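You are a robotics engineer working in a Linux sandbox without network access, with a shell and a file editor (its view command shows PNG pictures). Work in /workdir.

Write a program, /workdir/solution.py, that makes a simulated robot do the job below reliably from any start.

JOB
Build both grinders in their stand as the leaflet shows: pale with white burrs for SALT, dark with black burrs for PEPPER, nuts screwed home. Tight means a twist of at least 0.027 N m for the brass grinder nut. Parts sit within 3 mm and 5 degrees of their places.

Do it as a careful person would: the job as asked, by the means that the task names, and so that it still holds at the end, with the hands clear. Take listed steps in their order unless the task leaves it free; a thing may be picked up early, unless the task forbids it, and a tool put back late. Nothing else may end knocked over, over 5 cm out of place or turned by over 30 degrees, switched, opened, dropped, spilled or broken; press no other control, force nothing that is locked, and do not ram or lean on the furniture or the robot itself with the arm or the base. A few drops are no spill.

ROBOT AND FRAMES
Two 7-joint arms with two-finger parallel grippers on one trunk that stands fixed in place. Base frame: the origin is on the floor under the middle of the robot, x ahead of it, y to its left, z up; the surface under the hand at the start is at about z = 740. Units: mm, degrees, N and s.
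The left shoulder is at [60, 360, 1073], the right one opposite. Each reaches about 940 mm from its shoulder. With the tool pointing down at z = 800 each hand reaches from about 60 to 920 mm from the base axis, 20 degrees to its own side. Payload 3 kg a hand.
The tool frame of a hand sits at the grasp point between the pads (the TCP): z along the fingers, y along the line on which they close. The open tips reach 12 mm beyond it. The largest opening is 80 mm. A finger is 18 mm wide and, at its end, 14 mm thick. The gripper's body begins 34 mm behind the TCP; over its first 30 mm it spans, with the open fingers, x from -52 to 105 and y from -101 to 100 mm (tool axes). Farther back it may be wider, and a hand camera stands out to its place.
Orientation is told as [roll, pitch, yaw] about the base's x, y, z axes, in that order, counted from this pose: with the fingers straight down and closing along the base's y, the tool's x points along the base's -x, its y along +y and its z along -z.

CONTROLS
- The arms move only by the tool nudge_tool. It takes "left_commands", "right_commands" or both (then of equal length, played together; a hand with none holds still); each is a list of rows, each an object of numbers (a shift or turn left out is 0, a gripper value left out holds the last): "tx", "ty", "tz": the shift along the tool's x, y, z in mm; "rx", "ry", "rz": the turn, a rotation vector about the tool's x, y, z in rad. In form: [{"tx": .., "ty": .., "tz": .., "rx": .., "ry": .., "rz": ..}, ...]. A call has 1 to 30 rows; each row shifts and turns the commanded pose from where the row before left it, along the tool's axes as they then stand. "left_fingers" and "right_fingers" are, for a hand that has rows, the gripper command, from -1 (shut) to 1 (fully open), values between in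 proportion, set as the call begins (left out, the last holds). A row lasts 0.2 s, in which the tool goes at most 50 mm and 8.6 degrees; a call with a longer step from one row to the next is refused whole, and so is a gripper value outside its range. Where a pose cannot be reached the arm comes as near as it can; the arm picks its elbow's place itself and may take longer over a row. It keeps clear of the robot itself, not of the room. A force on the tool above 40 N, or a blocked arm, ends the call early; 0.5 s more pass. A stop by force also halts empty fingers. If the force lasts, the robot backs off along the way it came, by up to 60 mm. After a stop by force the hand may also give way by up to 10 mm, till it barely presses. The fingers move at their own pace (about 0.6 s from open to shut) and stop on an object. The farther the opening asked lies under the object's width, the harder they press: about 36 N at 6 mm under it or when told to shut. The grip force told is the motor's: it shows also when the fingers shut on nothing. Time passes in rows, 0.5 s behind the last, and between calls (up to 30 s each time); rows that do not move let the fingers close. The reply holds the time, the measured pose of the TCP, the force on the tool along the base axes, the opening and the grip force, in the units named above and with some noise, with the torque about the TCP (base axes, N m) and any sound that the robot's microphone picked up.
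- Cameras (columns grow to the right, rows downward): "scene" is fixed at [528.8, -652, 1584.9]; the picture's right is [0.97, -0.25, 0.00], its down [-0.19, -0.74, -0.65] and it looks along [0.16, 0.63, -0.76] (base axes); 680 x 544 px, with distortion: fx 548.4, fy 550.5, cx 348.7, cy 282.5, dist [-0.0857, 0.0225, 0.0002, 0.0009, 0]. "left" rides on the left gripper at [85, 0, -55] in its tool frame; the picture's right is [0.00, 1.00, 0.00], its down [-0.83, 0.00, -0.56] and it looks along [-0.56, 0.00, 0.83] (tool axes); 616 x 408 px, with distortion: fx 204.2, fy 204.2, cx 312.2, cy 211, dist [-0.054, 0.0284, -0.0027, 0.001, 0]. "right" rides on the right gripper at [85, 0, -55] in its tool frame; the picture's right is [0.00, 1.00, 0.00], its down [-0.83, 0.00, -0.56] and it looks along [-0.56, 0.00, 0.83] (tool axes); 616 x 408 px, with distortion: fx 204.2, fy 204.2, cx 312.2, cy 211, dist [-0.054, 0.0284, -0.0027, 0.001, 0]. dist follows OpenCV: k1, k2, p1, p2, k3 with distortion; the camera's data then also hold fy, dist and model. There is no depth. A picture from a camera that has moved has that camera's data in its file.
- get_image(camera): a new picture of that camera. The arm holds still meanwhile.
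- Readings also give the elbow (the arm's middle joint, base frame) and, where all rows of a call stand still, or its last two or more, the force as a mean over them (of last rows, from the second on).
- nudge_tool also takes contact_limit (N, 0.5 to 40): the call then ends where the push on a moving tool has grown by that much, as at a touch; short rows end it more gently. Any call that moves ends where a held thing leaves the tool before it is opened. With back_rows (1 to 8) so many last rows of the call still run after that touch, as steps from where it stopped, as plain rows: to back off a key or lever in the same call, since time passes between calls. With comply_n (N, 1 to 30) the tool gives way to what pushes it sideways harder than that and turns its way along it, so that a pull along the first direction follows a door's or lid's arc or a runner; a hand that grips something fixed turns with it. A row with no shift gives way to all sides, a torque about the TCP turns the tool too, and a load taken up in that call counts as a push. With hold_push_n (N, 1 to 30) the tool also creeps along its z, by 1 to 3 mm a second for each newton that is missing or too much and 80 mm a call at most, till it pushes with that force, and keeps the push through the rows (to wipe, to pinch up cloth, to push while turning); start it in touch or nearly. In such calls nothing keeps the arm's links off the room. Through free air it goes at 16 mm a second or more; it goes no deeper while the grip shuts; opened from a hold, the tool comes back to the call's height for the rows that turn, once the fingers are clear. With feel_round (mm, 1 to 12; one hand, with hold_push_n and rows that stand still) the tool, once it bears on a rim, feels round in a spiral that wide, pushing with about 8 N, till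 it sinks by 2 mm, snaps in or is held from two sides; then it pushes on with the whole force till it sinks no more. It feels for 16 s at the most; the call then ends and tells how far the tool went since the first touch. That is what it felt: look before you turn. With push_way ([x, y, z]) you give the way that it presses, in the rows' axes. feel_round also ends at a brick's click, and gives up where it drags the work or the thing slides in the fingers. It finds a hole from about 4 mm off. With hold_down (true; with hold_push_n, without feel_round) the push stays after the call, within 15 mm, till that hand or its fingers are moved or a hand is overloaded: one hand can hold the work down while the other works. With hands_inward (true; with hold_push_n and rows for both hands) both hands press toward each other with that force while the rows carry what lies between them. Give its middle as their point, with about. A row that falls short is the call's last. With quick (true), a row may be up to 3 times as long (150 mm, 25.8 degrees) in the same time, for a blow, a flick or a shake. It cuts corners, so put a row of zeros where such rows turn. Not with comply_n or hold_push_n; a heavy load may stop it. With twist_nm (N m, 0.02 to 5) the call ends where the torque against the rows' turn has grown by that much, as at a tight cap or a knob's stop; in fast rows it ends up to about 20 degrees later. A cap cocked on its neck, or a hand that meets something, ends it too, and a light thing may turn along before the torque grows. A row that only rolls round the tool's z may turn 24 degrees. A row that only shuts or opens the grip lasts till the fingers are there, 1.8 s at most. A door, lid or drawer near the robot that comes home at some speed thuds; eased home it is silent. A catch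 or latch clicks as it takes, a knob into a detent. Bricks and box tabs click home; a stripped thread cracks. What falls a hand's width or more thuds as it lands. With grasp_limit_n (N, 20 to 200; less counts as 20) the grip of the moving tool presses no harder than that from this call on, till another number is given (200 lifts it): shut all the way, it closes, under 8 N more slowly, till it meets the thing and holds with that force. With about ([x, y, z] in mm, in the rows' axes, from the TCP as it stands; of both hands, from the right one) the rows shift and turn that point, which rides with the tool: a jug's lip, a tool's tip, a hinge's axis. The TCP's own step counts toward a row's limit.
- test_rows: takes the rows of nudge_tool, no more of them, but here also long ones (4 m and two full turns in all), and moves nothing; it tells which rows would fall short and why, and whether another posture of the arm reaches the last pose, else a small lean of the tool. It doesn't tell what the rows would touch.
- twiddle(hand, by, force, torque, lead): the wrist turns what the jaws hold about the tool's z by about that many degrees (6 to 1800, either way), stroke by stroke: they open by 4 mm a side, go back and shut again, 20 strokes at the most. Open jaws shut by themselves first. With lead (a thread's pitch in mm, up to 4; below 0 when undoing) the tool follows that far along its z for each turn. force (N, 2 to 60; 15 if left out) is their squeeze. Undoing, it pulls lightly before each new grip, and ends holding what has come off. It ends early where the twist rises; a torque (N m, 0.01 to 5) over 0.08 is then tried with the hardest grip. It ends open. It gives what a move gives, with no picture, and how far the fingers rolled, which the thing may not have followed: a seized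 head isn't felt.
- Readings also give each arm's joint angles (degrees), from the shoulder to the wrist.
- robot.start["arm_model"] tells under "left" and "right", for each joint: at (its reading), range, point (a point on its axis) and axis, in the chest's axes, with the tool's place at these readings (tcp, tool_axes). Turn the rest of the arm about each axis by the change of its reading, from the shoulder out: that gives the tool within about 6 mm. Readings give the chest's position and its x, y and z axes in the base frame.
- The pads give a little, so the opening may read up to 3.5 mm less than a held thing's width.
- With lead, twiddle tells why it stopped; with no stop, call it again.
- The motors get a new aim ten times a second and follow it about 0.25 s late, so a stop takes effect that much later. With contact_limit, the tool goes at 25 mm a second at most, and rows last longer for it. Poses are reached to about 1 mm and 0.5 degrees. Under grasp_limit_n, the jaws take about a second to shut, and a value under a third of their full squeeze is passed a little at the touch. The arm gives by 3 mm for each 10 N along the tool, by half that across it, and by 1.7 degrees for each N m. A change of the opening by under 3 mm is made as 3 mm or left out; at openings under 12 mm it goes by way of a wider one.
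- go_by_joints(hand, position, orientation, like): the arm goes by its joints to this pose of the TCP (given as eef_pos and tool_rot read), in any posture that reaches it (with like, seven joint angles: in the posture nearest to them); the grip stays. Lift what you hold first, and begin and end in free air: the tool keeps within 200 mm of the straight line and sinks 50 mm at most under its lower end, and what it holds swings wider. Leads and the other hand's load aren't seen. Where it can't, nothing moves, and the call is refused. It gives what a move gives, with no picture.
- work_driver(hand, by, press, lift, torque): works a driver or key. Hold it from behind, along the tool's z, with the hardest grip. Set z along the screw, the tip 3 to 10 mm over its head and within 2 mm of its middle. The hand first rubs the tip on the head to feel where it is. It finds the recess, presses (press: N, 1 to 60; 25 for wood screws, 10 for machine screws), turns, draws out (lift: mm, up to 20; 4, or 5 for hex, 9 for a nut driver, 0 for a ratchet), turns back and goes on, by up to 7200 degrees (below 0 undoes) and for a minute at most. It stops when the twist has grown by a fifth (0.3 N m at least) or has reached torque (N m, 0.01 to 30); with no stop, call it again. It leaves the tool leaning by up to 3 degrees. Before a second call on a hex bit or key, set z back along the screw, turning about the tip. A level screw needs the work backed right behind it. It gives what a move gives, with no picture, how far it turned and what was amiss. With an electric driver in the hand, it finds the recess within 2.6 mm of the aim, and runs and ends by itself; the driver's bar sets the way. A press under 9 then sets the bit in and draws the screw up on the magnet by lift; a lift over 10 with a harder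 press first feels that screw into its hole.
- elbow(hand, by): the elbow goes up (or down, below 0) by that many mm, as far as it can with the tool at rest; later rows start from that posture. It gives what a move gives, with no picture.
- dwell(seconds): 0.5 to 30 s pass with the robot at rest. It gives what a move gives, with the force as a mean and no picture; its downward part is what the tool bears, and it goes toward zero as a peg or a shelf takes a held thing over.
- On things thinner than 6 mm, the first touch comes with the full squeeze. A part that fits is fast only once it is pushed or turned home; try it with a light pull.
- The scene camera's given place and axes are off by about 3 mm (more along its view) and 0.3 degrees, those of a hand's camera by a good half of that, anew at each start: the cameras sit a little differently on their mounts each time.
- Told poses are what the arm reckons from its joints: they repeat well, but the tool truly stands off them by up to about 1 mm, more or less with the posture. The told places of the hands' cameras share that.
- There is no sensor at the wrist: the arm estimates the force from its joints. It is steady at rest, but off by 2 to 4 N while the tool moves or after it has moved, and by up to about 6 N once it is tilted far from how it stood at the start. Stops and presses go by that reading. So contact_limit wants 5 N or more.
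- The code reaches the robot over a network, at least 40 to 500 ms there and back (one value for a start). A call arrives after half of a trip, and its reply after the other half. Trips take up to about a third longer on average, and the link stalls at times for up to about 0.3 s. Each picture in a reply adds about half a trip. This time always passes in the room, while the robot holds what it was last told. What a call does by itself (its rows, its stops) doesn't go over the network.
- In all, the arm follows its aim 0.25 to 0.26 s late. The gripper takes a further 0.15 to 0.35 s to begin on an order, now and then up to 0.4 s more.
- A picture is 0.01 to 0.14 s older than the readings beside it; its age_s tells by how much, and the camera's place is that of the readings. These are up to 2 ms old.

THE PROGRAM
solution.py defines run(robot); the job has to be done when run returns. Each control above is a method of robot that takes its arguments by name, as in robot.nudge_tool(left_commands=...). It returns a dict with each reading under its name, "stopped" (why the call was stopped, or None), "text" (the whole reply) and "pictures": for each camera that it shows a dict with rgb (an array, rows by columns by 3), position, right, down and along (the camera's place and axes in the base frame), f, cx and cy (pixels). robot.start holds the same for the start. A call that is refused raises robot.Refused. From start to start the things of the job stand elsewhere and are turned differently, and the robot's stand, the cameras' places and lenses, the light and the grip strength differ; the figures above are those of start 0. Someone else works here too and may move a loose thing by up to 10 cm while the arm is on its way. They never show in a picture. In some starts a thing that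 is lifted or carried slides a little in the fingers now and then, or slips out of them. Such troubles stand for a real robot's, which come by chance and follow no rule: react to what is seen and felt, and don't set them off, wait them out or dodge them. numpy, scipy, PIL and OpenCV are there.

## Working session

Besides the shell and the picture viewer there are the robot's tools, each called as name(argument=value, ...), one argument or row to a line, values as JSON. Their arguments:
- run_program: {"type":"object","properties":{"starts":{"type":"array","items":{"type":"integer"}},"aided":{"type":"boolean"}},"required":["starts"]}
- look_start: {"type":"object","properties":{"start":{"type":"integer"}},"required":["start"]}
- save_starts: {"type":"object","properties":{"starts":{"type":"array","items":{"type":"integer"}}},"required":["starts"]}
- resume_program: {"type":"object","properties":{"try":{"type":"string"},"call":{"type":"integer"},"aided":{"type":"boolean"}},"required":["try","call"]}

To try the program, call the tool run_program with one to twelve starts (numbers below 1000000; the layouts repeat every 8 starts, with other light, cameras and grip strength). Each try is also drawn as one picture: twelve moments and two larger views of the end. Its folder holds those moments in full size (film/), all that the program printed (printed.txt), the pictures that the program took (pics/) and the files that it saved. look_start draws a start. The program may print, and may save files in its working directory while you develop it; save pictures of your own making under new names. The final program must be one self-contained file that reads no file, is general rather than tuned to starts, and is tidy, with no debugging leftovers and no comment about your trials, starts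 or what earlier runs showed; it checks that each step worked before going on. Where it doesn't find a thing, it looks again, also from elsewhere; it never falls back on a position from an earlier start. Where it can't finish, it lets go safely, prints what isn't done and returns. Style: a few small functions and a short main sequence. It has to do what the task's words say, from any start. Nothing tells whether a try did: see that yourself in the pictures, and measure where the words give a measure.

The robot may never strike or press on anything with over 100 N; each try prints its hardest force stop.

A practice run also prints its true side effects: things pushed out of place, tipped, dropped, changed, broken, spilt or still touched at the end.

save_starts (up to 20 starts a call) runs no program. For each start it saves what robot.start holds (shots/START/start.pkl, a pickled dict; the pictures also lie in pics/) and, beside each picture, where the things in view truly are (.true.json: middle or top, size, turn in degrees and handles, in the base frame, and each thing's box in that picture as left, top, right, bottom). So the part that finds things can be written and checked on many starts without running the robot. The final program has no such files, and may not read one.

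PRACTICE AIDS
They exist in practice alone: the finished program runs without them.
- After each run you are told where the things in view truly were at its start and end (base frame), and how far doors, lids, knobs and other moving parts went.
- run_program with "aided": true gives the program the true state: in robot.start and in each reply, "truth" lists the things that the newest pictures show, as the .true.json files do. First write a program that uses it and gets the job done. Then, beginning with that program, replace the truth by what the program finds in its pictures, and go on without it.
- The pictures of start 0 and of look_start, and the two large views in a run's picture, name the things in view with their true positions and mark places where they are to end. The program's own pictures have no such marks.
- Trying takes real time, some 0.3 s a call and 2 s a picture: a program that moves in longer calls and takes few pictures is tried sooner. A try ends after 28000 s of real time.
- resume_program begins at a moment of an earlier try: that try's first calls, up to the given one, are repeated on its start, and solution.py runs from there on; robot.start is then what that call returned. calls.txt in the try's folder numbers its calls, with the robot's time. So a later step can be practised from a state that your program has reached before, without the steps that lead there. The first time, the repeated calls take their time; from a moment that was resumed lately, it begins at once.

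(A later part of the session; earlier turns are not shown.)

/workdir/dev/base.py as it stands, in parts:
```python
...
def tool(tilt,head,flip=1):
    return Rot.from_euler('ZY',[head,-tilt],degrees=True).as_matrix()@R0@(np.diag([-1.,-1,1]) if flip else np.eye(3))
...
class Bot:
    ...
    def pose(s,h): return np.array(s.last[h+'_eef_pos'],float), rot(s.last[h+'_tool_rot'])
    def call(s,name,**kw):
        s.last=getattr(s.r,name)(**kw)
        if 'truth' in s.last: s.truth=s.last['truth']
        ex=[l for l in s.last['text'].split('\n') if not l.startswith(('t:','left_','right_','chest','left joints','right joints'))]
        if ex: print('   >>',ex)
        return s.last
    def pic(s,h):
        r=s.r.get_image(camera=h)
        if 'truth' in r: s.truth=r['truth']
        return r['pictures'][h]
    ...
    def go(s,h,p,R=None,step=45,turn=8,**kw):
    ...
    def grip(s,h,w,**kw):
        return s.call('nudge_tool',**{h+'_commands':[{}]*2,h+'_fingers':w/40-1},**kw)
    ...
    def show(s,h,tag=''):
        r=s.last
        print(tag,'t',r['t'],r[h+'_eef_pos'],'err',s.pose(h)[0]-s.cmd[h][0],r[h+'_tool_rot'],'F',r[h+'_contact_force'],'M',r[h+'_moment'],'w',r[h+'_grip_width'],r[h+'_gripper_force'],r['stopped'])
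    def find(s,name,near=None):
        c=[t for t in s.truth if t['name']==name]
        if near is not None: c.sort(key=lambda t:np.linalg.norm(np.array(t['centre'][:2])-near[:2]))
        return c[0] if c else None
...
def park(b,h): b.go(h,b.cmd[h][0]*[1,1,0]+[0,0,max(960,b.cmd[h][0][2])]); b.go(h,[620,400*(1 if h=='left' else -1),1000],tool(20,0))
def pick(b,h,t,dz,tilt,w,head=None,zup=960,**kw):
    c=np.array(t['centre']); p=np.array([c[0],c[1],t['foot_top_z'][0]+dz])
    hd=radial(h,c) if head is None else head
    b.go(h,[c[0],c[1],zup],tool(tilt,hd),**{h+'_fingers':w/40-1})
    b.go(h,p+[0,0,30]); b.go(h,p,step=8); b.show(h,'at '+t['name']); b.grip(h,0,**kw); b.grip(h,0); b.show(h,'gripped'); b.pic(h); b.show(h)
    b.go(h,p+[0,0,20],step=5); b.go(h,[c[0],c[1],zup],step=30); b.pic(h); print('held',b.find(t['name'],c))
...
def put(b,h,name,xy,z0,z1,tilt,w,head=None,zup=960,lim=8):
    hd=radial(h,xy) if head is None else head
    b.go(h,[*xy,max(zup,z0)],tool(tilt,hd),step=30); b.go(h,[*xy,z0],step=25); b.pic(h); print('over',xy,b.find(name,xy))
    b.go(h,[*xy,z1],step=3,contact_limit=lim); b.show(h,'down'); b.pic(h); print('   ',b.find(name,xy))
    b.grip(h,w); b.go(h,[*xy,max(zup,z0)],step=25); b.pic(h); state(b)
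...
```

View /workdir/pics/a.png

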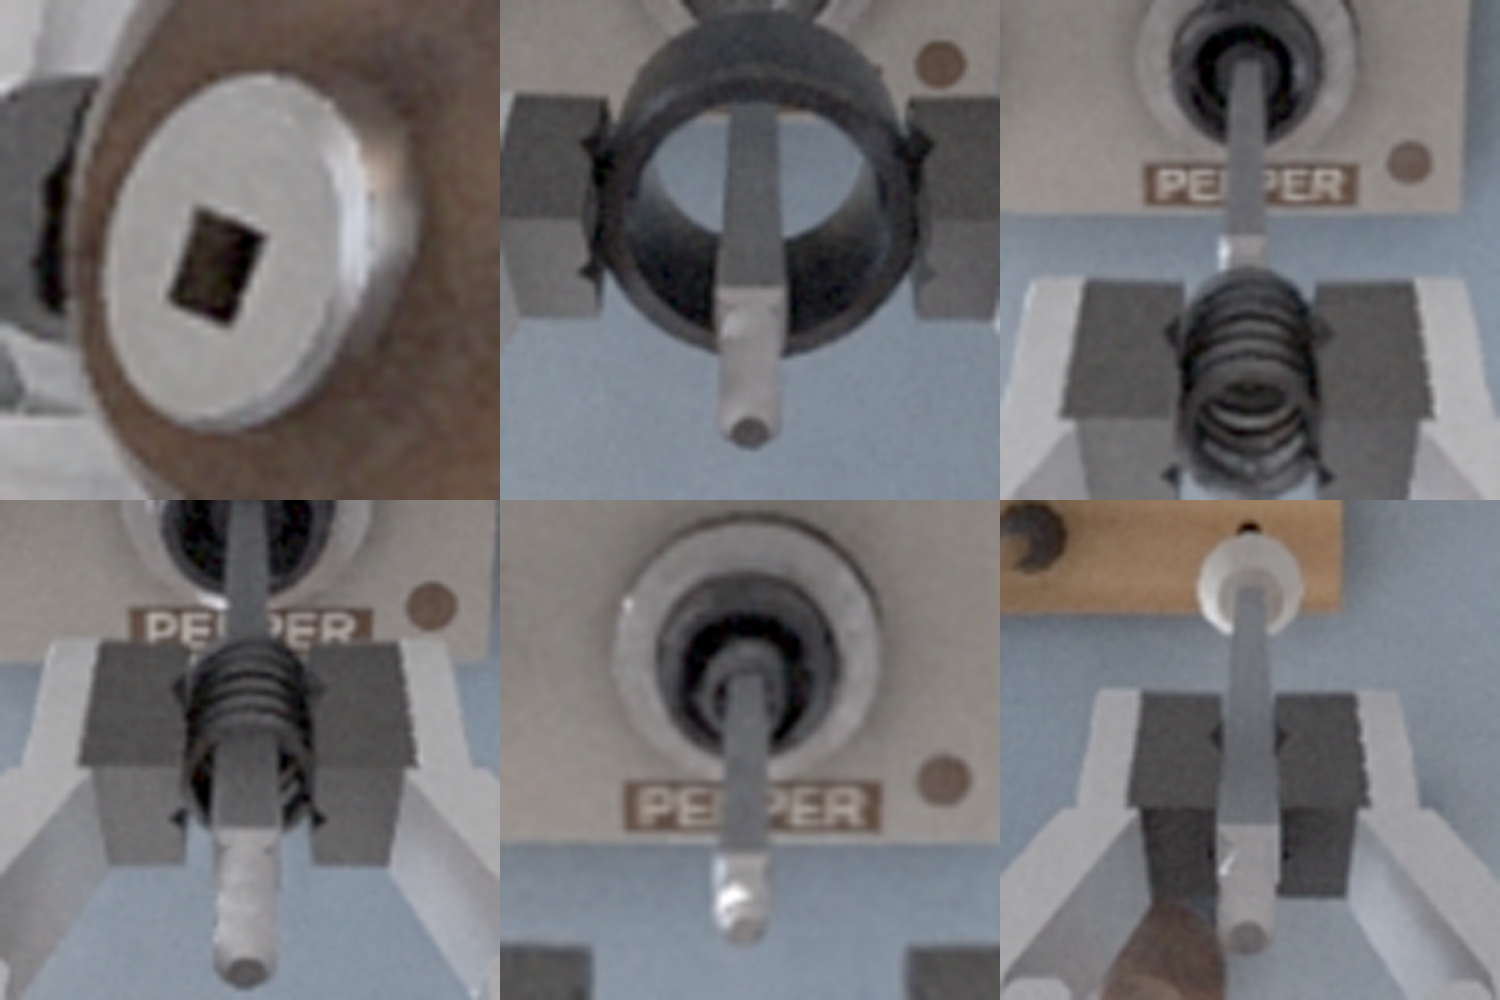

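```bash
cd /workdir; cat runs/007_start0/calls.txt | sed -n '30,42p'; cat dev/base.py > solution.py; cat >> solution.py <<'EOF'
def run(robot):
    b=Bot(robot); b.pic('scene'); b.stand=b.find('grinder stand'); T={(t['name'],t['centre'][1]>50):t for t in b.truth}
    xy=np.array([786.3,-77.6]); park(b,'right')
    h='left'
    pick(b,h,T['dark grinder body',True],85,45,75,zup=1000)
    put(b,h,'dark grinder body',xy,997,850,45,70,zup=1000); park(b,h)
    h='right'
    pick(b,h,T['dark grinder crown',False],23,25,75,zup=940,head=16)
    put(b,h,'dark grinder crown',xy,935,870,25,70,head=14,zup=940)
    pick(b,h,T['brass grinder nut',False],17,12,40,zup=940)
    b.go(h,[*xy,930],tool(12,16)); b.pic(h); print(b.find('brass grinder nut',xy))
EOF
```

```text
30 40.5 s nudge_tool
31 41.5 s nudge_tool
32 41.6 s get_image
33 43.0 s nudge_tool
34 44.2 s nudge_tool
35 44.3 s get_image
36 46.6 s nudge_tool
37 48.0 s nudge_tool
38 48.0 s get_image
39 49.9 s nudge_tool
40 49.9 s get_image
41 51.5 s nudge_tool
42 52.7 s nudge_tool
```

```bash
cd /workdir; cat runs/007_start0/calls.txt | sed -n '84,140p' | tr '\n' ';'
```

```text
84 94.2 s nudge_tool;85 96.6 s nudge_tool;86 96.7 s get_image;87 98.1 s nudge_tool;88 99.5 s nudge_tool;89 100.9 s nudge_tool;90 102.9 s nudge_tool;91 103.9 s nudge_tool;92 104.0 s get_image;93 105.4 s nudge_tool;94 107.2 s nudge_tool;95 107.3 s get_image;96 109.5 s nudge_tool;97 110.3 s nudge_tool;98 110.3 s get_image;99 113.6 s nudge_tool;100 113.6 s get_image;101 114.8 s nudge_tool;102 116.0 s nudge_tool;103 116.1 s get_image;104 116.2 s get_image;105 117.4 s nudge_tool;106 119.0 s nudge_tool;107 120.3 s nudge_tool;108 121.7 s nudge_tool;109 122.7 s nudge_tool;110 122.8 s get_image;111 124.2 s nudge_tool;112 126.0 s nudge_tool;113 126.0 s get_image;114 127.6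 s nudge_tool;115 128.4 s nudge_tool;116 128.5 s get_image;117 132.7 s nudge_tool;118 132.8 s get_image;119 134.2 s nudge_tool;120 135.5 s nudge_tool;121 135.6 s get_image;122 135.7 s get_image;123 137.5 s nudge_tool;124 138.9 s nudge_tool;125 140.3 s nudge_tool;126 142.2 s nudge_tool;127 143.1 s nudge_tool;128 143.2 s get_image;129 144.6 s nudge_tool;130 146.6 s nudge_tool;131 146.6 s get_image;132 148.5 s nudge_tool;133 153.2 s nudge_tool;134 155.3 s nudge_tool;135 159.3 s nudge_tool;136 159.4 s get_image;137 159.5 s get_image;138 160.4 s nudge_tool;139 160.5 s get_image;
```

resume_program(
  try="007_start0",
  call=120,
  aided=true,
)

```text
start 0: the program ran to its end; ended at 207 s after 53 calls; force stops 0; side effects: grinder pepper nut is still touched; picture: runs/008_start0/film.png
truly, at the start (base frame, mm): grinder stand middle [774.0, -31.0, 751.0], turned -74.0 degrees; grinder foot middle [640.0, 118.0, 751.0], turned -84.0 degrees; white burr shaft middle [861.0, -310.0, 818.0], turned -86.0 degrees; white burr ring middle [654.0, 252.0, 749.0], turned -58.0 degrees; grinder spring middle [829.0, 127.0, 751.0], turned -107.0 degrees; pale grinder body middle [895.0, 302.0, 785.0], turned -94.0 degrees; pale grinder crown middle [784.0, 278.0, 759.0], turned -73.0 degrees; grinder foot middle [646.0, -42.0, 751.0], turned -58.0 degrees; black burr shaft middle [856.0, -240.0, 818.0], turned -86.0 degrees; black burr ring middle [632.0, -233.0, 749.0], turned -67.0 degrees; grinder spring middle [809.0, -176.0, 751.0], turned -97.0 degrees; dark grinder body middle [813.0, 193.0, 785.0], turned -80.0 degrees; dark grinder crown middle [707.0, -288.0, 759.0], turned -72.0 degrees; brass grinder nut middle [886.0, 370.0, 748.0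], turned -130.0 degrees; brass grinder nut middle [752.0, -381.0, 748.0], turned -68.0 degrees; shaft block middle [858.0, -275.0, 749.0], turned -86.0 degrees
truly, at the end (base frame, mm): grinder stand middle [774.0, -31.0, 751.0], turned -74.0 degrees; grinder foot middle [761.0, 14.0, 769.0], turned -88.0 degrees; white burr shaft middle [758.0, 25.0, 834.0], turned -76.0 degrees; white burr ring middle [654.0, 252.0, 749.0], turned -58.0 degrees; grinder spring middle [829.0, 127.0, 751.0], turned -107.0 degrees; pale grinder body middle [895.0, 302.0, 785.0], turned -94.0 degrees; pale grinder crown middle [784.0, 278.0, 759.0], turned -73.0 degrees; grinder foot middle [787.0, -78.0, 765.0], turned -65.0 degrees; black burr shaft middle [787.0, -78.0, 831.0], turned -74.0 degrees; black burr ring middle [786.0, -78.0, 779.0], turned -65.0 degrees; grinder spring middle [787.0, -77.0, 796.0], turned -61.0 degrees; dark grinder body middle [788.0, -78.0, 815.0], turned -99.0 degrees; dark grinder crown middle [787.0, -78.0, 872.0], turned -74.0 degrees; brass grinder nut middle [886.0, 370.0, 748.0], turned -130.0 degrees; brass grinder nut middle [787.0, -76.0, 923.0], turned -50.0 degrees; grinder leaflet middle [1048.0, -71.0, 873.0], turned -90.0 degrees
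truly, parts that move: pizza box lid flap turns from 90 (shut) to 0 (open) degrees: 0 at the start, 0 to 0 on the way, 0 at the end
79.2 [705.3, -287.7, 762.4] err [-1.7  0.3 -0.6] [0.0, 25.0, -164.2] F [-1.6, 1.2, 0.4] M [-0.24, 0.01, 0.01] w 51.2 35.9 None
 t 179.2 [705.3, -287.7, 762.4] err [-1.7  0.3 -0.6] [0.0, 25.0, -164.2] F [-1.6, 1.2, 0.4] M [-0.24, 0.01, 0.01] w 51.2 35.9 None
held {'name': 'dark grinder crown', 'centre': [707.0, -288.0, 937.0], 'size': [52.0, 52.0, 39.0], 'yaw': -72.0, 'tilt': 0, 'foot_top_z': [917.0, 956.0]}
over [786.3 -77.6] {'name': 'dark grinder crown', 'centre': [788.0, -77.0, 932.0], 'size': [52.0, 52.0, 39.0], 'yaw': -74.0, 'tilt': 0, 'foot_top_z': [912.0, 951.0]}
   >> ["stopped in row 22 (right hand): the force on the tool changed by as much as was asked; the commanded pose now lies on the row's line, as far along as the tool got"]
down t 191.0 [787.8, -77.0, 875.4] err [0. 0. 0.] [0.1, 25.0, -165.9] F [-1.7, 1.1, 0.7] M [-0.14, 0.02, -0.05] w 51.2 36.5 stopped in row 22 (right hand): the force on the tool changed by as much as was asked; the commanded pose now lies on the row's line, as far along as the tool got
    {'name': 'dark grinder crown', 'centre': [789.0, -77.0, 873.0], 'size': [52.0, 52.0, 39.0], 'yaw': -74.0, 'tilt': 1, 'foot_top_z': [853.0, 893.0]}
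     grinder stand [774.0, -31.0, 751.0] -74.0 0 [740.0, 762.0]
     grinder foot [761.0, 14.0, 769.0] -88.0 10 [753.0, 785.0]
     white burr shaft [758.0, 25.0, 834.0] -76.0 10 [761.0, 906.0]
     grinder foot [787.0, -78.0, 765.0] -65.0 0 [754.0, 776.0]
     black burr shaft [787.0, -78.0, 831.0] -74.0 0 [759.0, 902.0]
     black burr ring [786.0, -78.0, 779.0] -65.0 0 [770.0, 788.0]
     grinder spring [787.0, -77.0, 796.0] -61.0 0 [785.0, 807.0]
     dark grinder body [788.0, -78.0, 815.0] -99.0 0 [770.0, 860.0]
     dark grinder crown [787.0, -78.0, 872.0] -74.0 0 [853.0, 892.0]
at brass grinder nut t 199.5 [749.5, -380.1, 755.5] err [-2.5  0.9 -1.5] [-0.1, 11.9, 177.9] F [-2.5, 1.6, 1.0] M [-0.25, -0.07, 0.18] w 40.1 0.0 None
gripped t 201.9 [749.7, -380.1, 755.6] err [-2.3  0.9 -1.4] [-0.1, 11.9, 177.9] F [-2.6, 1.4, 0.8] M [-0.21, -0.11, 0.19] w 18.9 35.7 None
 t 201.9 [749.7, -380.1, 755.6] err [-2.3  0.9 -1.4] [-0.1, 11.9, 177.9] F [-2.6, 1.4, 0.8] M [-0.21, -0.11, 0.19] w 18.9 35.7 None
held {'name': 'brass grinder nut', 'centre': [751.0, -381.0, 932.0], 'size': [20.0, 20.0, 17.0], 'yaw': -68.0, 'tilt': 1, 'foot_top_z': [923.0, 940.0]}
{'name': 'brass grinder nut', 'centre': [787.0, -77.0, 923.0], 'size': [20.0, 20.0, 17.0], 'yaw': -50.0, 'tilt': 1, 'foot_top_z': [914.0, 931.0]}
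```

```bash
cd /workdir; head -12 runs/008_start0/printed.txt | cut -c1-200; tail -2 runs/008_start0/calls.txt; cat >> dev/base.py <<'EOF'
def settle(b,h,p,R,n=2):
    for i in range(n):
        b.call('nudge_tool',**{h+'_commands':[{}]})
        b.cmd[h]=b.pose(h); b.go(h,p,R)
def spin(b,h,c,deg,dz=0,n=None,**kw):
    p,R=b.cmd[h]; n=n or int(np.ceil(abs(deg)/8))
    ax=R.T@Z; rv=ax*np.radians(deg)/n; d=ax*dz/n
    rows=[dict(zip(('tx','ty','tz','rx','ry','rz'),map(float,[*d,*rv])))]*n
    ab=R.T@(np.array([c[0],c[1],p[2]])-p)
    r=b.call('nudge_tool',**{h+'_commands':rows},about=[float(x) for x in ab],**kw); b.cmd[h]=b.pose(h); return r
EOF
cat dev/base.py > solution.py; cat >> solution.py <<'EOF'
def run(robot):
    b=Bot(robot); b.pic('scene'); b.stand=b.find('grinder stand'); h='right'
    xy=np.array([786.3,-78.3])
    def nut(tag):
        b.pic(h); t=b.find('brass grinder nut',xy); s=b.find('black burr shaft'); print(tag,t['centre'],t['yaw'],t['tilt'],t['foot_top_z'],'shaft',s['centre'],s['yaw'],s['tilt']); b.show(h)
    settle(b,h,[*xy,925],tool(12,40)); nut('over')
    b.go(h,[*xy,895],step=2,contact_limit=6); nut('down')
    for k in range(8):
        spin(b,h,xy,-60,hold_push_n=4,push_way=[float(x) for x in b.cmd[h][1].T@-Z]); nut('turned')
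        b.grip(h,30); nut('open'); spin(b,h,xy,60); b.grip(h,0)
EOF
```

```text
at dark grinder body t 143.5 [812.8, 192.6, 825.1] err [-0.2 -0.4  0.1] [0.0, 44.9, 167.5] F [0.9, -0.1, 0.2] M [0.21, 0.01, 0.14] w 75.5 0.2 None
gripped t 146.4 [812.9, 192.7, 825.3] err [-0.1 -0.3  0.3] [0.0, 44.9, 167.5] F [1.0, 0.1, -0.2] M [0.21, -0.03, 0.14] w 48.8 36.1 None
 t 146.4 [812.9, 192.7, 825.3] err [-0.1 -0.3  0.3] [0.0, 44.9, 167.5] F [1.0, 0.1, -0.2] M [0.21, -0.03, 0.14] w 48.8 36.1 None
held {'name': 'dark grinder body', 'centre': [813.0, 193.0, 959.0], 'size': [54.0, 54.0, 90.0], 'yaw': -81.0, 'tilt': 0, 'foot_top_z': [914.0, 1005.0]}
over [786.3 -77.6] {'name': 'dark grinder body', 'centre': [785.0, -78.0, 957.0], 'size': [54.0, 54.0, 90.0], 'yaw': -99.0, 'tilt': 0, 'foot_top_z': [912.0, 1002.0]}
down t 164.2 [785.8, -77.6, 855.1] err [-0.5  0.   5.1] [0.2, 45.0, 149.1] F [-0.5, 0.2, 4.2] M [0.13, 0.0, 0.16] w 48.8 35.4 None
    {'name': 'dark grinder body', 'centre': [786.0, -78.0, 815.0], 'size': [54.0, 54.0, 90.0], 'yaw': -99.0, 'tilt': 0, 'foot_top_z': [770.0, 860.0]}
     grinder stand [774.0, -31.0, 751.0] -74.0 0 [740.0, 762.0]
     grinder foot [761.0, 14.0, 769.0] -88.0 10 [753.0, 785.0]
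     white burr shaft [758.0, 25.0, 834.0] -76.0 10 [761.0, 906.0]
     grinder foot [786.0, -78.0, 765.0] -65.0 0 [754.0, 776.0]
     black burr shaft [786.0, -78.0, 830.0] -74.0 0 [759.0, 902.0]
172 207.3 s nudge_tool
173 207.3 s get_image
```

resume_program(
  try="008_start0",
  call=173,
  aided=true,
)

```text
start 0: the program crashed; ended at 214 s after 8 calls; force stops 0; side effects: grinder pepper nut is still touched; picture: runs/009_start0/film.png
truly, at the start (base frame, mm): grinder stand middle [774.0, -31.0, 751.0], turned -74.0 degrees; grinder foot middle [640.0, 118.0, 751.0], turned -84.0 degrees; white burr shaft middle [861.0, -310.0, 818.0], turned -86.0 degrees; white burr ring middle [654.0, 252.0, 749.0], turned -58.0 degrees; grinder spring middle [829.0, 127.0, 751.0], turned -107.0 degrees; pale grinder body middle [895.0, 302.0, 785.0], turned -94.0 degrees; pale grinder crown middle [784.0, 278.0, 759.0], turned -73.0 degrees; grinder foot middle [646.0, -42.0, 751.0], turned -58.0 degrees; black burr shaft middle [856.0, -240.0, 818.0], turned -86.0 degrees; black burr ring middle [632.0, -233.0, 749.0], turned -67.0 degrees; grinder spring middle [809.0, -176.0, 751.0], turned -97.0 degrees; dark grinder body middle [813.0, 193.0, 785.0], turned -80.0 degrees; dark grinder crown middle [707.0, -288.0, 759.0], turned -72.0 degrees; brass grinder nut middle [886.0, 370.0, 748.0], turned -130.0 degrees; brass grinder nut middle [752.0, -381.0, 748.0], turned -68.0 degrees; shaft block middle [858.0, -275.0, 749.0], turned -86.0 degrees
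truly, at the end (base frame, mm): grinder stand middle [774.0, -31.0, 751.0], turned -74.0 degrees; grinder foot middle [761.0, 14.0, 769.0], turned -88.0 degrees; white burr shaft middle [758.0, 25.0, 834.0], turned -76.0 degrees; white burr ring middle [654.0, 252.0, 749.0], turned -58.0 degrees; grinder spring middle [829.0, 127.0, 751.0], turned -107.0 degrees; pale grinder body middle [895.0, 302.0, 785.0], turned -94.0 degrees; pale grinder crown middle [784.0, 278.0, 759.0], turned -73.0 degrees; grinder foot middle [787.0, -78.0, 765.0], turned -65.0 degrees; dark grinder body middle [788.0, -78.0, 815.0], turned -99.0 degrees; dark grinder crown middle [788.0, -77.0, 872.0], turned -74.0 degrees; brass grinder nut middle [886.0, 370.0, 748.0], turned -130.0 degrees; brass grinder nut middle [789.0, -77.0, 906.0], turned -26.0 degrees; shaft block middle [858.0, -276.0, 749.0], turned -86.0 degrees; grinder leaflet middle [1048.0, -71.0, 873.0], turned -90.0 degrees; drying rack arm middle [761.0, 528.0, 760.0], turned -90.0 degrees; drying rack arm middle [761.0, 573.0, 760.0], turned -90.0 degrees
over [789.0, -77.0, 919.0] -26.0 1 [910.0, 928.0] shaft [787.0, -78.0, 831.0] -74.0 0
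 t 211.2 [786.9, -78.3, 925.7] err [0.6 0.  0.7] [0.1, 12.1, -139.9] F [-1.9, 0.8, -0.8] M [-0.25, -0.15, 0.06] w 18.9 36.2 None
   >> ["stopped in row 10 (right hand): the force on the tool changed by as much as was asked; the commanded pose now lies on the row's line, as far along as the tool got"]
Traceback (most recent call last):
  File "solution.py", line 96, in run
    b.go(h,[*xy,895],step=2,contact_limit=6); nut('down')
                                              ~~~^^^^^^^^
  File "solution.py", line 94, in nut
    b.pic(h); t=b.find('brass grinder nut',xy); s=b.find('black burr shaft'); print(tag,t['centre'],t['yaw'],t['tilt'],t['foot_top_z'],'shaft',s['centre'],s['yaw'],s['tilt']); b.show(h)
                                                                                                                                               ~^^^^^^^^^^
TypeError: 'NoneType' object is not subscriptable
```

```bash
cd /workdir; cat dev/base.py > solution.py; cat >> solution.py <<'EOF'
def run(robot):
    b=Bot(robot); b.pic('scene'); b.stand=b.find('grinder stand'); h='right'
    xy=np.array([786.8,-78.])
    def nut(tag):
        b.pic(h); t=b.find('brass grinder nut',xy); s=b.find('dark grinder crown'); print(tag,t['centre'],t['yaw'],t['tilt'],t['foot_top_z'],'crown',s['centre'],s['yaw'],s['tilt']); b.show(h)
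    settle(b,h,[*(xy-[1.8,1.0]),925],tool(12,40)); nut('over')
    b.go(h,[*(xy-[1.8,1.0]),895],step=2,contact_limit=6); nut('down')
    for k in range(8):
        spin(b,h,xy,-60,hold_push_n=4,push_way=[float(x) for x in b.cmd[h][1].T@-Z]); nut('turned')
        b.grip(h,30); nut('open'); spin(b,h,xy,60); b.grip(h,0)
EOF
```

```text
(no output)
```

resume_program(
  try="008_start0",
  call=173,
  aided=true,
)

```text
start 0: the program ran to its end; ended at 275 s after 56 calls; force stops 0; side effects: grinder pepper crown is still touched; grinder pepper nut is still touched; picture: runs/010_start0/film.png
truly, at the start (base frame, mm): grinder stand middle [774.0, -31.0, 751.0], turned -74.0 degrees; grinder foot middle [640.0, 118.0, 751.0], turned -84.0 degrees; white burr shaft middle [861.0, -310.0, 818.0], turned -86.0 degrees; white burr ring middle [654.0, 252.0, 749.0], turned -58.0 degrees; grinder spring middle [829.0, 127.0, 751.0], turned -107.0 degrees; pale grinder body middle [895.0, 302.0, 785.0], turned -94.0 degrees; pale grinder crown middle [784.0, 278.0, 759.0], turned -73.0 degrees; grinder foot middle [646.0, -42.0, 751.0], turned -58.0 degrees; black burr shaft middle [856.0, -240.0, 818.0], turned -86.0 degrees; black burr ring middle [632.0, -233.0, 749.0], turned -67.0 degrees; grinder spring middle [809.0, -176.0, 751.0], turned -97.0 degrees; dark grinder body middle [813.0, 193.0, 785.0], turned -80.0 degrees; dark grinder crown middle [707.0, -288.0, 759.0], turned -72.0 degrees; brass grinder nut middle [886.0, 370.0, 748.0], turned -130.0 degrees; brass grinder nut middle [752.0, -381.0, 748.0], turned -68.0 degrees; shaft block middle [858.0, -275.0, 749.0], turned -86.0 degrees
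truly, at the end (base frame, mm): grinder stand middle [774.0, -31.0, 751.0], turned -74.0 degrees; grinder foot middle [761.0, 14.0, 769.0], turned -88.0 degrees; white burr shaft middle [758.0, 25.0, 834.0], turned -75.0 degrees; white burr ring middle [654.0, 252.0, 749.0], turned -58.0 degrees; grinder spring middle [829.0, 127.0, 751.0], turned -107.0 degrees; pale grinder body middle [895.0, 302.0, 785.0], turned -94.0 degrees; pale grinder crown middle [784.0, 278.0, 759.0], turned -73.0 degrees; grinder foot middle [788.0, -78.0, 765.0], turned -66.0 degrees; dark grinder body middle [788.0, -77.0, 815.0], turned -103.0 degrees; dark grinder crown middle [789.0, -77.0, 872.0], turned -78.0 degrees; brass grinder nut middle [886.0, 370.0, 748.0], turned -130.0 degrees; brass grinder nut middle [789.0, -76.0, 905.0], turned -145.0 degrees; shaft block middle [858.0, -276.0, 749.0], turned -86.0 degrees; grinder leaflet middle [1048.0, -71.0, 873.0], turned -90.0 degrees; drying rack arm middle [761.0, 528.0, 760.0], turned -90.0 degrees; drying rack arm middle [761.0, 573.0, 760.0], turned -90.0 degrees
 872.0] -74.0 0
 t 231.8 [785.8, -78.1, 907.2] err [0. 0. 0.] [-0.3, 11.9, 159.9] F [-3.7, 0.7, 3.7] M [-0.31, -0.08, -0.03] w 18.9 35.6 None
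open [787.0, -77.0, 905.0] 155.0 0 [897.0, 914.0] crown [787.0, -78.0, 872.0] -74.0 0
 t 233.8 [785.7, -78.1, 907.3] err [-0.1  0.   0.1] [-0.3, 12.0, 159.8] F [-2.8, 0.5, -0.8] M [-0.26, -0.21, 0.0] w 29.8 0.0 None
turned [787.0, -79.0, 905.0] 92.0 0 [897.0, 914.0] crown [788.0, -79.0, 872.0] -74.0 0
 t 239.8 [785.4, -78.0, 905.7] err [0. 0. 0.] [-0.4, 11.8, 160.2] F [-0.7, 1.1, 2.6] M [-0.23, -0.14, 0.05] w 18.9 36.1 None
open [788.0, -79.0, 905.0] 92.0 0 [897.0, 914.0] crown [788.0, -79.0, 872.0] -74.0 0
 t 241.1 [785.3, -78.4, 903.5] err [-0.1 -0.4 -2.2] [-0.4, 11.7, 160.2] F [-2.5, 0.8, 0.3] M [-0.16, -0.09, 0.0] w 29.8 0.0 None
turned [789.0, -79.0, 905.0] 34.0 1 [897.0, 914.0] crown [789.0, -79.0, 872.0] -74.0 0
 t 246.9 [786.1, -78.1, 905.8] err [0. 0. 0.] [-0.4, 11.7, 160.2] F [-2.8, 0.1, 4.5] M [-0.27, -0.04, 0.15] w 19.0 36.3 None
open [788.0, -78.0, 905.0] 34.0 0 [897.0, 914.0] crown [789.0, -79.0, 872.0] -74.0 0
 t 248.7 [785.9, -78.2, 905.8] err [-0.2 -0.1  0. ] [-0.5, 11.7, 160.2] F [-2.3, 0.8, -0.9] M [-0.19, -0.12, 0.16] w 30.1 0.1 None
turned [790.0, -79.0, 905.0] -27.0 1 [896.0, 914.0] crown [789.0, -78.0, 872.0] -81.0 0
 t 254.5 [786.0, -77.8, 905.8] err [0. 0. 0.] [-0.7, 11.8, 160.0] F [-1.0, 1.2, 5.6] M [-0.33, -0.12, 0.03] w 18.9 35.6 None
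open [788.0, -78.0, 905.0] -29.0 0 [896.0, 913.0] crown [788.0, -78.0, 872.0] -80.0 0
 t 256.4 [785.9, -77.8, 905.7] err [-0.1  0.  -0.1] [-0.7, 11.9, 160.0] F [-1.8, 1.6, -0.1] M [-0.36, -0.16, 0.12] w 29.9 0.0 None
turned [790.0, -79.0, 905.0] -88.0 1 [896.0, 914.0] crown [789.0, -78.0, 873.0] -78.0 0
 t 262.3 [785.3, -77.3, 905.6] err [0. 0. 0.] [-0.8, 11.7, 160.1] F [-1.9, 2.5, 3.5] M [-0.24, -0.2, 0.14] w 18.9 35.8 None
open [788.0, -77.0, 905.0] -88.0 0 [896.0, 913.0] crown [788.0, -78.0, 872.0] -78.0 0
 t 263.8 [784.9, -77.2, 903.3] err [-0.4  0.1 -2.3] [-0.7, 11.7, 160.1] F [-1.1, 2.1, 0.9] M [-0.14, -0.1, 0.07] w 29.8 0.6 None
turned [790.0, -78.0, 905.0] -146.0 1 [896.0, 914.0] crown [790.0, -78.0, 872.0] -79.0 0
 t 269.6 [784.8, -76.6, 905.4] err [0. 0. 0.] [-0.7, 11.6, 160.2] F [-2.2, 1.9, 3.7] M [-0.33, -0.2, -0.01] w 19.0 35.0 None
open [789.0, -77.0, 905.0] -146.0 1 [896.0, 913.0] crown [789.0, -78.0, 872.0] -79.0 0
 t 271.5 [784.7, -76.6, 905.3] err [-0.1  0.  -0.1] [-0.7, 11.6, 160.2] F [-1.0, 2.1, -0.4] M [-0.25, -0.15, 0.0] w 30.1 0.0 None
```

```bash
cd /workdir; cut -c1-230 runs/010_start0/printed.txt
```

```text
over [787.0, -78.0, 918.0] -26.0 1 [910.0, 927.0] crown [787.0, -78.0, 872.0] -74.0 0
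 t 211.4 [785.3, -79.3, 925.0] err [ 0.3 -0.3  0. ] [0.1, 12.0, -140.0] F [-1.4, 1.3, -0.7] M [-0.28, -0.03, 0.12] w 18.9 35.7 None
   >> ["stopped in row 9 (right hand): the force on the tool changed by as much as was asked; the commanded pose now lies on the row's line, as far along as the tool got"]
down [788.0, -77.0, 906.0] -26.0 1 [897.0, 915.0] crown [787.0, -77.0, 872.0] -74.0 0
 t 213.9 [785.7, -78.9, 912.6] err [0. 0. 0.] [0.2, 12.0, -140.0] F [-1.2, 0.5, 0.6] M [-0.3, -0.06, 0.13] w 18.9 36.0 stopped in row 9 (right hand): the force on the tool changed by as much as was asked; the commanded pose now li
turned [787.0, -78.0, 906.0] -86.0 1 [897.0, 914.0] crown [787.0, -78.0, 872.0] -74.0 0
 t 216.2 [785.0, -77.5, 912.6] err [0. 0. 0.] [0.2, 11.9, 159.9] F [-2.2, 1.1, 2.9] M [-0.35, -0.16, 0.03] w 18.9 36.0 None
open [787.0, -78.0, 906.0] -86.0 0 [897.0, 914.0] crown [787.0, -78.0, 872.0] -74.0 0
 t 217.7 [784.9, -77.4, 910.0] err [-0.1  0.1 -2.6] [0.2, 11.9, 160.4] F [-1.4, 1.3, -1.1] M [-0.21, -0.13, 0.14] w 29.9 0.1 None
turned [787.0, -78.0, 906.0] -146.0 1 [897.0, 914.0] crown [787.0, -78.0, 872.0] -74.0 0
 t 224.1 [785.7, -78.0, 910.4] err [0. 0. 0.] [-0.2, 12.0, 160.1] F [-2.2, 0.6, 5.7] M [-0.18, 0.1, -0.1] w 19.2 35.8 None
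open [787.0, -77.0, 906.0] -146.0 0 [897.0, 914.0] crown [787.0, -78.0, 872.0] -74.0 0
 t 226.0 [785.6, -78.1, 910.4] err [-0.1 -0.1  0. ] [-0.3, 11.9, 160.2] F [-1.4, 0.4, 0.6] M [-0.09, 0.01, -0.05] w 30.3 0.0 None
turned [788.0, -79.0, 905.0] 154.0 1 [897.0, 914.0] crown [787.0, -78.0, 872.0] -74.0 0
 t 231.8 [785.8, -78.1, 907.2] err [0. 0. 0.] [-0.3, 11.9, 159.9] F [-3.7, 0.7, 3.7] M [-0.31, -0.08, -0.03] w 18.9 35.6 None
open [787.0, -77.0, 905.0] 155.0 0 [897.0, 914.0] crown [787.0, -78.0, 872.0] -74.0 0
 t 233.8 [785.7, -78.1, 907.3] err [-0.1  0.   0.1] [-0.3, 12.0, 159.8] F [-2.8, 0.5, -0.8] M [-0.26, -0.21, 0.0] w 29.8 0.0 None
turned [787.0, -79.0, 905.0] 92.0 0 [897.0, 914.0] crown [788.0, -79.0, 872.0] -74.0 0
 t 239.8 [785.4, -78.0, 905.7] err [0. 0. 0.] [-0.4, 11.8, 160.2] F [-0.7, 1.1, 2.6] M [-0.23, -0.14, 0.05] w 18.9 36.1 None
open [788.0, -79.0, 905.0] 92.0 0 [897.0, 914.0] crown [788.0, -79.0, 872.0] -74.0 0
 t 241.1 [785.3, -78.4, 903.5] err [-0.1 -0.4 -2.2] [-0.4, 11.7, 160.2] F [-2.5, 0.8, 0.3] M [-0.16, -0.09, 0.0] w 29.8 0.0 None
turned [789.0, -79.0, 905.0] 34.0 1 [897.0, 914.0] crown [789.0, -79.0, 872.0] -74.0 0
 t 246.9 [786.1, -78.1, 905.8] err [0. 0. 0.] [-0.4, 11.7, 160.2] F [-2.8, 0.1, 4.5] M [-0.27, -0.04, 0.15] w 19.0 36.3 None
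open [788.0, -78.0, 905.0] 34.0 0 [897.0, 914.0] crown [789.0, -79.0, 872.0] -74.0 0
 t 248.7 [785.9, -78.2, 905.8] err [-0.2 -0.1  0. ] [-0.5, 11.7, 160.2] F [-2.3, 0.8, -0.9] M [-0.19, -0.12, 0.16] w 30.1 0.1 None
turned [790.0, -79.0, 905.0] -27.0 1 [896.0, 914.0] crown [789.0, -78.0, 872.0] -81.0 0
 t 254.5 [786.0, -77.8, 905.8] err [0. 0. 0.] [-0.7, 11.8, 160.0] F [-1.0, 1.2, 5.6] M [-0.33, -0.12, 0.03] w 18.9 35.6 None
open [788.0, -78.0, 905.0] -29.0 0 [896.0, 913.0] crown [788.0, -78.0, 872.0] -80.0 0
 t 256.4 [785.9, -77.8, 905.7] err [-0.1  0.  -0.1] [-0.7, 11.9, 160.0] F [-1.8, 1.6, -0.1] M [-0.36, -0.16, 0.12] w 29.9 0.0 None
turned [790.0, -79.0, 905.0] -88.0 1 [896.0, 914.0] crown [789.0, -78.0, 873.0] -78.0 0
 t 262.3 [785.3, -77.3, 905.6] err [0. 0. 0.] [-0.8, 11.7, 160.1] F [-1.9, 2.5, 3.5] M [-0.24, -0.2, 0.14] w 18.9 35.8 None
open [788.0, -77.0, 905.0] -88.0 0 [896.0, 913.0] crown [788.0, -78.0, 872.0] -78.0 0
 t 263.8 [784.9, -77.2, 903.3] err [-0.4  0.1 -2.3] [-0.7, 11.7, 160.1] F [-1.1, 2.1, 0.9] M [-0.14, -0.1, 0.07] w 29.8 0.6 None
turned [790.0, -78.0, 905.0] -146.0 1 [896.0, 914.0] crown [790.0, -78.0, 872.0] -79.0 0
 t 269.6 [784.8, -76.6, 905.4] err [0. 0. 0.] [-0.7, 11.6, 160.2] F [-2.2, 1.9, 3.7] M [-0.33, -0.2, -0.01] w 19.0 35.0 None
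open [789.0, -77.0, 905.0] -146.0 1 [896.0, 913.0] crown [789.0, -78.0, 872.0] -79.0 0
 t 271.5 [784.7, -76.6, 905.3] err [-0.1  0.  -0.1] [-0.7, 11.6, 160.2] F [-1.0, 2.1, -0.4] M [-0.25, -0.15, 0.0] w 30.1 0.0 None
```

```bash
cd /workdir; sed -n '174,190p' runs/010_start0/calls.txt | tr '\n' ';'; cat dev/base.py > solution.py; cat >> solution.py <<'EOF'
def run(robot):
    b=Bot(robot); b.pic('scene'); h='right'
    xy=np.array([786.8,-78.])
    def nut(tag):
        b.pic(h); t=b.find('brass grinder nut',xy); s=b.find('dark grinder crown'); print(tag,t['centre'],t['yaw'],t['tilt'],t['foot_top_z'],'crown',s['centre'],s['yaw'],s['tilt']); b.show(h)
    b.grip(h,30)
    settle(b,h,[785.8,-78.3,914],tool(0,0)); nut('over')
    for k in range(9):
        b.call('twiddle',hand=h,by=360,force=15,torque=0.06,lead=0.8); nut('tw'); print(b.last['right_joint angles'])
EOF
```

```text
174 207.5 s get_image;175 208.3 s nudge_tool;176 209.8 s nudge_tool;177 210.6 s nudge_tool;178 211.4 s nudge_tool;179 211.4 s get_image;180 213.9 s nudge_tool;181 214.0 s get_image;182 216.2 s nudge_tool;183 216.3 s get_image;184 217.7 s nudge_tool;185 217.8 s get_image;186 220.1 s nudge_tool;187 221.9 s nudge_tool;188 224.1 s nudge_tool;189 224.2 s get_image;190 226.0 s nudge_tool;
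```

resume_program(
  try="010_start0",
  call=183,
  aided=true,
)

```text
start 0: the program ran to its end; ended at 490 s after 25 calls; force stops 0; side effects: none; picture: runs/011_start0/film.png
truly, at the start (base frame, mm): grinder stand middle [774.0, -31.0, 751.0], turned -74.0 degrees; grinder foot middle [640.0, 118.0, 751.0], turned -84.0 degrees; white burr shaft middle [861.0, -310.0, 818.0], turned -86.0 degrees; white burr ring middle [654.0, 252.0, 749.0], turned -58.0 degrees; grinder spring middle [829.0, 127.0, 751.0], turned -107.0 degrees; pale grinder body middle [895.0, 302.0, 785.0], turned -94.0 degrees; pale grinder crown middle [784.0, 278.0, 759.0], turned -73.0 degrees; grinder foot middle [646.0, -42.0, 751.0], turned -58.0 degrees; black burr shaft middle [856.0, -240.0, 818.0], turned -86.0 degrees; black burr ring middle [632.0, -233.0, 749.0], turned -67.0 degrees; grinder spring middle [809.0, -176.0, 751.0], turned -97.0 degrees; dark grinder body middle [813.0, 193.0, 785.0], turned -80.0 degrees; dark grinder crown middle [707.0, -288.0, 759.0], turned -72.0 degrees; brass grinder nut middle [886.0, 370.0, 748.0], turned -130.0 degrees; brass grinder nut middle [752.0, -381.0, 748.0], turned -68.0 degrees; shaft block middle [858.0, -275.0, 749.0], turned -86.0 degrees
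truly, at the end (base frame, mm): grinder stand middle [774.0, -31.0, 751.0], turned -74.0 degrees; grinder foot middle [761.0, 15.0, 769.0], turned -87.0 degrees; white burr shaft middle [758.0, 26.0, 833.0], turned -75.0 degrees; white burr ring middle [654.0, 252.0, 749.0], turned -58.0 degrees; grinder spring middle [829.0, 127.0, 751.0], turned -107.0 degrees; pale grinder body middle [895.0, 302.0, 785.0], turned -94.0 degrees; pale grinder crown middle [784.0, 278.0, 759.0], turned -73.0 degrees; grinder foot middle [786.0, -78.0, 765.0], turned -66.0 degrees; dark grinder body middle [786.0, -78.0, 815.0], turned -118.0 degrees; dark grinder crown middle [786.0, -78.0, 872.0], turned -132.0 degrees; brass grinder nut middle [886.0, 370.0, 748.0], turned -130.0 degrees; brass grinder nut middle [785.0, -78.0, 901.0], turned -76.0 degrees; shaft block middle [858.0, -276.0, 749.0], turned -86.0 degrees; grinder leaflet middle [1048.0, -71.0, 873.0], turned -90.0 degrees; drying rack arm middle [761.0, 528.0, 760.0], turned -90.0 degrees; drying rack arm middle [761.0, 573.0, 760.0], turned -90.0 degrees
, 0.2, -0.3] F [-1.1, 1.3, -0.6] M [-0.3, -0.01, 0.04] w 31.1 0.1 None
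[24.7, 54.6, -6.0, 57.7, 5.1, 68.2, 19.5]
   >> ['fingers rolled: 360.0', 'strokes: 4']
tw [786.0, -78.0, 904.0] -84.0 0 [896.0, 913.0] crown [786.0, -78.0, 872.0] -134.0 0
 t 275.2 [786.2, -77.3, 913.1] err [ 0.4  1.  -0.9] [0.1, 0.4, -0.3] F [-0.9, 0.5, 0.2] M [-0.3, 0.21, -0.03] w 31.3 0.1 None
[22.4, 54.7, -2.1, 57.3, 2.1, 68.4, 20.7]
   >> ['fingers rolled: 360.0', 'strokes: 4']
tw [786.0, -78.0, 904.0] -83.0 0 [895.0, 912.0] crown [786.0, -78.0, 872.0] 155.0 0
 t 306.4 [786.3, -77.3, 912.1] err [ 0.5  1.  -1.9] [0.2, 0.5, -0.4] F [-1.2, 1.4, 0.1] M [-0.33, -0.09, 0.16] w 31.3 0.2 None
[21.3, 54.8, -0.2, 57.2, 0.6, 68.4, 21.4]
   >> ['fingers rolled: 360.0', 'strokes: 3']
tw [786.0, -78.0, 903.0] -82.0 0 [894.0, 911.0] crown [786.0, -78.0, 872.0] 82.0 0
 t 336.8 [784.9, -78.1, 911.4] err [-0.9  0.2 -2.6] [0.4, 0.2, -0.5] F [-0.5, 2.2, -0.3] M [-0.36, 0.07, 0.08] w 31.3 0.0 None
[20.9, 54.1, 0.5, 58.8, 0.1, 67.2, 21.7]
   >> ['fingers rolled: 360.0', 'strokes: 3']
tw [786.0, -77.0, 902.0] -81.0 0 [894.0, 911.0] crown [786.0, -77.0, 872.0] 1.0 0
 t 366.8 [786.7, -78.5, 910.8] err [ 0.9 -0.2 -3.2] [0.5, 0.4, -0.4] F [-1.1, 1.7, 0.1] M [-0.16, 0.0, 0.1] w 31.1 0.0 None
[20.5, 54.6, 0.9, 57.8, -0.1, 67.7, 21.5]
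   >> ['fingers rolled: 360.0', 'strokes: 4']
tw [786.0, -78.0, 902.0] -80.0 0 [893.0, 910.0] crown [786.0, -78.0, 872.0] -82.0 0
 t 397.3 [785.8, -78.0, 910.0] err [ 0.   0.3 -4. ] [1.0, 0.2, -0.2] F [-2.2, 0.8, 1.3] M [-0.3, -0.15, 0.04] w 31.1 0.0 None
[20.1, 54.1, 1.5, 59.1, -0.3, 66.6, 21.4]
   >> ['fingers rolled: 360.0', 'strokes: 4']
tw [786.0, -77.0, 901.0] -78.0 0 [893.0, 910.0] crown [786.0, -77.0, 872.0] -155.0 0
 t 428.1 [785.4, -77.0, 910.1] err [-0.4  1.3 -3.9] [1.0, 0.5, -0.4] F [-1.4, 1.9, -0.3] M [-0.5, -0.16, 0.13] w 31.1 0.1 None
[20.0, 54.5, 1.8, 58.3, -0.4, 67.4, 21.6]
   >> ['fingers rolled: 360.0', 'strokes: 3']
tw [786.0, -77.0, 901.0] -77.0 0 [892.0, 910.0] crown [786.0, -77.0, 872.0] -135.0 0
 t 458.4 [784.1, -77.8, 909.6] err [-1.7  0.5 -4.4] [1.4, 0.5, 0.0] F [-1.0, 0.6, 0.3] M [-0.18, -0.07, -0.03] w 31.1 0.0 None
[19.9, 53.9, 1.9, 59.4, -0.1, 66.7, 21.1]
   >> ['fingers rolled: 360.0', 'strokes: 4']
tw [785.0, -78.0, 901.0] -76.0 0 [892.0, 910.0] crown [786.0, -78.0, 872.0] -132.0 0
 t 490.3 [784.7, -79.0, 909.3] err [-1.1 -0.7 -4.7] [2.0, 0.8, -0.6] F [-1.1, 1.0, -0.4] M [-0.36, -0.02, 0.06] w 30.9 0.0 None
[19.3, 54.0, 2.4, 59.3, 0.2, 66.8, 21.3]
```

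```bash
cd /workdir; cut -c1-330 runs/011_start0/printed.txt
```

```text
over [787.0, -78.0, 906.0] -86.0 0 [897.0, 914.0] crown [787.0, -78.0, 872.0] -74.0 0
 t 221.3 [785.8, -78.2, 914.1] err [0.  0.1 0.1] [0.3, -0.1, 179.9] F [-0.9, 1.4, -0.2] M [-0.44, -0.07, 0.14] w 29.9 0.1 None
   >> ['fingers rolled: 360.0', 'strokes: 3']
tw [786.0, -78.0, 905.0] -85.0 0 [896.0, 913.0] crown [786.0, -78.0, 872.0] -100.0 0
 t 244.1 [785.8, -77.7, 913.8] err [ 0.   0.6 -0.2] [-0.2, 0.2, -0.3] F [-1.1, 1.3, -0.6] M [-0.3, -0.01, 0.04] w 31.1 0.1 None
[24.7, 54.6, -6.0, 57.7, 5.1, 68.2, 19.5]
   >> ['fingers rolled: 360.0', 'strokes: 4']
tw [786.0, -78.0, 904.0] -84.0 0 [896.0, 913.0] crown [786.0, -78.0, 872.0] -134.0 0
 t 275.2 [786.2, -77.3, 913.1] err [ 0.4  1.  -0.9] [0.1, 0.4, -0.3] F [-0.9, 0.5, 0.2] M [-0.3, 0.21, -0.03] w 31.3 0.1 None
[22.4, 54.7, -2.1, 57.3, 2.1, 68.4, 20.7]
   >> ['fingers rolled: 360.0', 'strokes: 4']
tw [786.0, -78.0, 904.0] -83.0 0 [895.0, 912.0] crown [786.0, -78.0, 872.0] 155.0 0
 t 306.4 [786.3, -77.3, 912.1] err [ 0.5  1.  -1.9] [0.2, 0.5, -0.4] F [-1.2, 1.4, 0.1] M [-0.33, -0.09, 0.16] w 31.3 0.2 None
[21.3, 54.8, -0.2, 57.2, 0.6, 68.4, 21.4]
   >> ['fingers rolled: 360.0', 'strokes: 3']
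tw [786.0, -78.0, 903.0] -82.0 0 [894.0, 911.0] crown [786.0, -78.0, 872.0] 82.0 0
 t 336.8 [784.9, -78.1, 911.4] err [-0.9  0.2 -2.6] [0.4, 0.2, -0.5] F [-0.5, 2.2, -0.3] M [-0.36, 0.07, 0.08] w 31.3 0.0 None
[20.9, 54.1, 0.5, 58.8, 0.1, 67.2, 21.7]
   >> ['fingers rolled: 360.0', 'strokes: 3']
tw [786.0, -77.0, 902.0] -81.0 0 [894.0, 911.0] crown [786.0, -77.0, 872.0] 1.0 0
 t 366.8 [786.7, -78.5, 910.8] err [ 0.9 -0.2 -3.2] [0.5, 0.4, -0.4] F [-1.1, 1.7, 0.1] M [-0.16, 0.0, 0.1] w 31.1 0.0 None
[20.5, 54.6, 0.9, 57.8, -0.1, 67.7, 21.5]
   >> ['fingers rolled: 360.0', 'strokes: 4']
tw [786.0, -78.0, 902.0] -80.0 0 [893.0, 910.0] crown [786.0, -78.0, 872.0] -82.0 0
 t 397.3 [785.8, -78.0, 910.0] err [ 0.   0.3 -4. ] [1.0, 0.2, -0.2] F [-2.2, 0.8, 1.3] M [-0.3, -0.15, 0.04] w 31.1 0.0 None
[20.1, 54.1, 1.5, 59.1, -0.3, 66.6, 21.4]
   >> ['fingers rolled: 360.0', 'strokes: 4']
tw [786.0, -77.0, 901.0] -78.0 0 [893.0, 910.0] crown [786.0, -77.0, 872.0] -155.0 0
 t 428.1 [785.4, -77.0, 910.1] err [-0.4  1.3 -3.9] [1.0, 0.5, -0.4] F [-1.4, 1.9, -0.3] M [-0.5, -0.16, 0.13] w 31.1 0.1 None
[20.0, 54.5, 1.8, 58.3, -0.4, 67.4, 21.6]
   >> ['fingers rolled: 360.0', 'strokes: 3']
tw [786.0, -77.0, 901.0] -77.0 0 [892.0, 910.0] crown [786.0, -77.0, 872.0] -135.0 0
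 t 458.4 [784.1, -77.8, 909.6] err [-1.7  0.5 -4.4] [1.4, 0.5, 0.0] F [-1.0, 0.6, 0.3] M [-0.18, -0.07, -0.03] w 31.1 0.0 None
[19.9, 53.9, 1.9, 59.4, -0.1, 66.7, 21.1]
   >> ['fingers rolled: 360.0', 'strokes: 4']
tw [785.0, -78.0, 901.0] -76.0 0 [892.0, 910.0] crown [786.0, -78.0, 872.0] -132.0 0
 t 490.3 [784.7, -79.0, 909.3] err [-1.1 -0.7 -4.7] [2.0, 0.8, -0.6] F [-1.1, 1.0, -0.4] M [-0.36, -0.02, 0.06] w 30.9 0.0 None
[19.3, 54.0, 2.4, 59.3, 0.2, 66.8, 21.3]
```

```bash
cd /workdir; ls runs; tail -3 runs/011_start0/calls.txt; cat dev/base.py > solution.py; cat >> solution.py <<'EOF'
def run(robot):
    b=Bot(robot); b.pic('scene'); h='right'
    xy=np.array([786.3,-78.])
    def nut(tag):
        b.pic(h); t=b.find('brass grinder nut',xy); s=b.find('dark grinder crown'); d=b.find('dark grinder body'); print(tag,t['centre'],t['yaw'],t['tilt'],'crown',s['centre'],s['yaw'],s['tilt'],'rel',(t['yaw']-s['yaw'])%360,'body',d and d['yaw']); b.show(h)
    settle(b,h,[785.4,-78.2,912],tool(0,60,0)); nut('over')
    b.grip(h,0); nut('grip')
    for k in range(14):
        b.call('nudge_tool',right_commands=[{'rz':np.radians(3)}]*3+[{}]*3,hold_push_n=15); nut('push')
EOF
```

```text
002_start3
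003_start0
004_start0
005_start0
006_start0
007_start0
008_start0
009_start0
010_start0
011_start0
206 458.5 s get_image
207 490.3 s twiddle
208 490.4 s get_image
```

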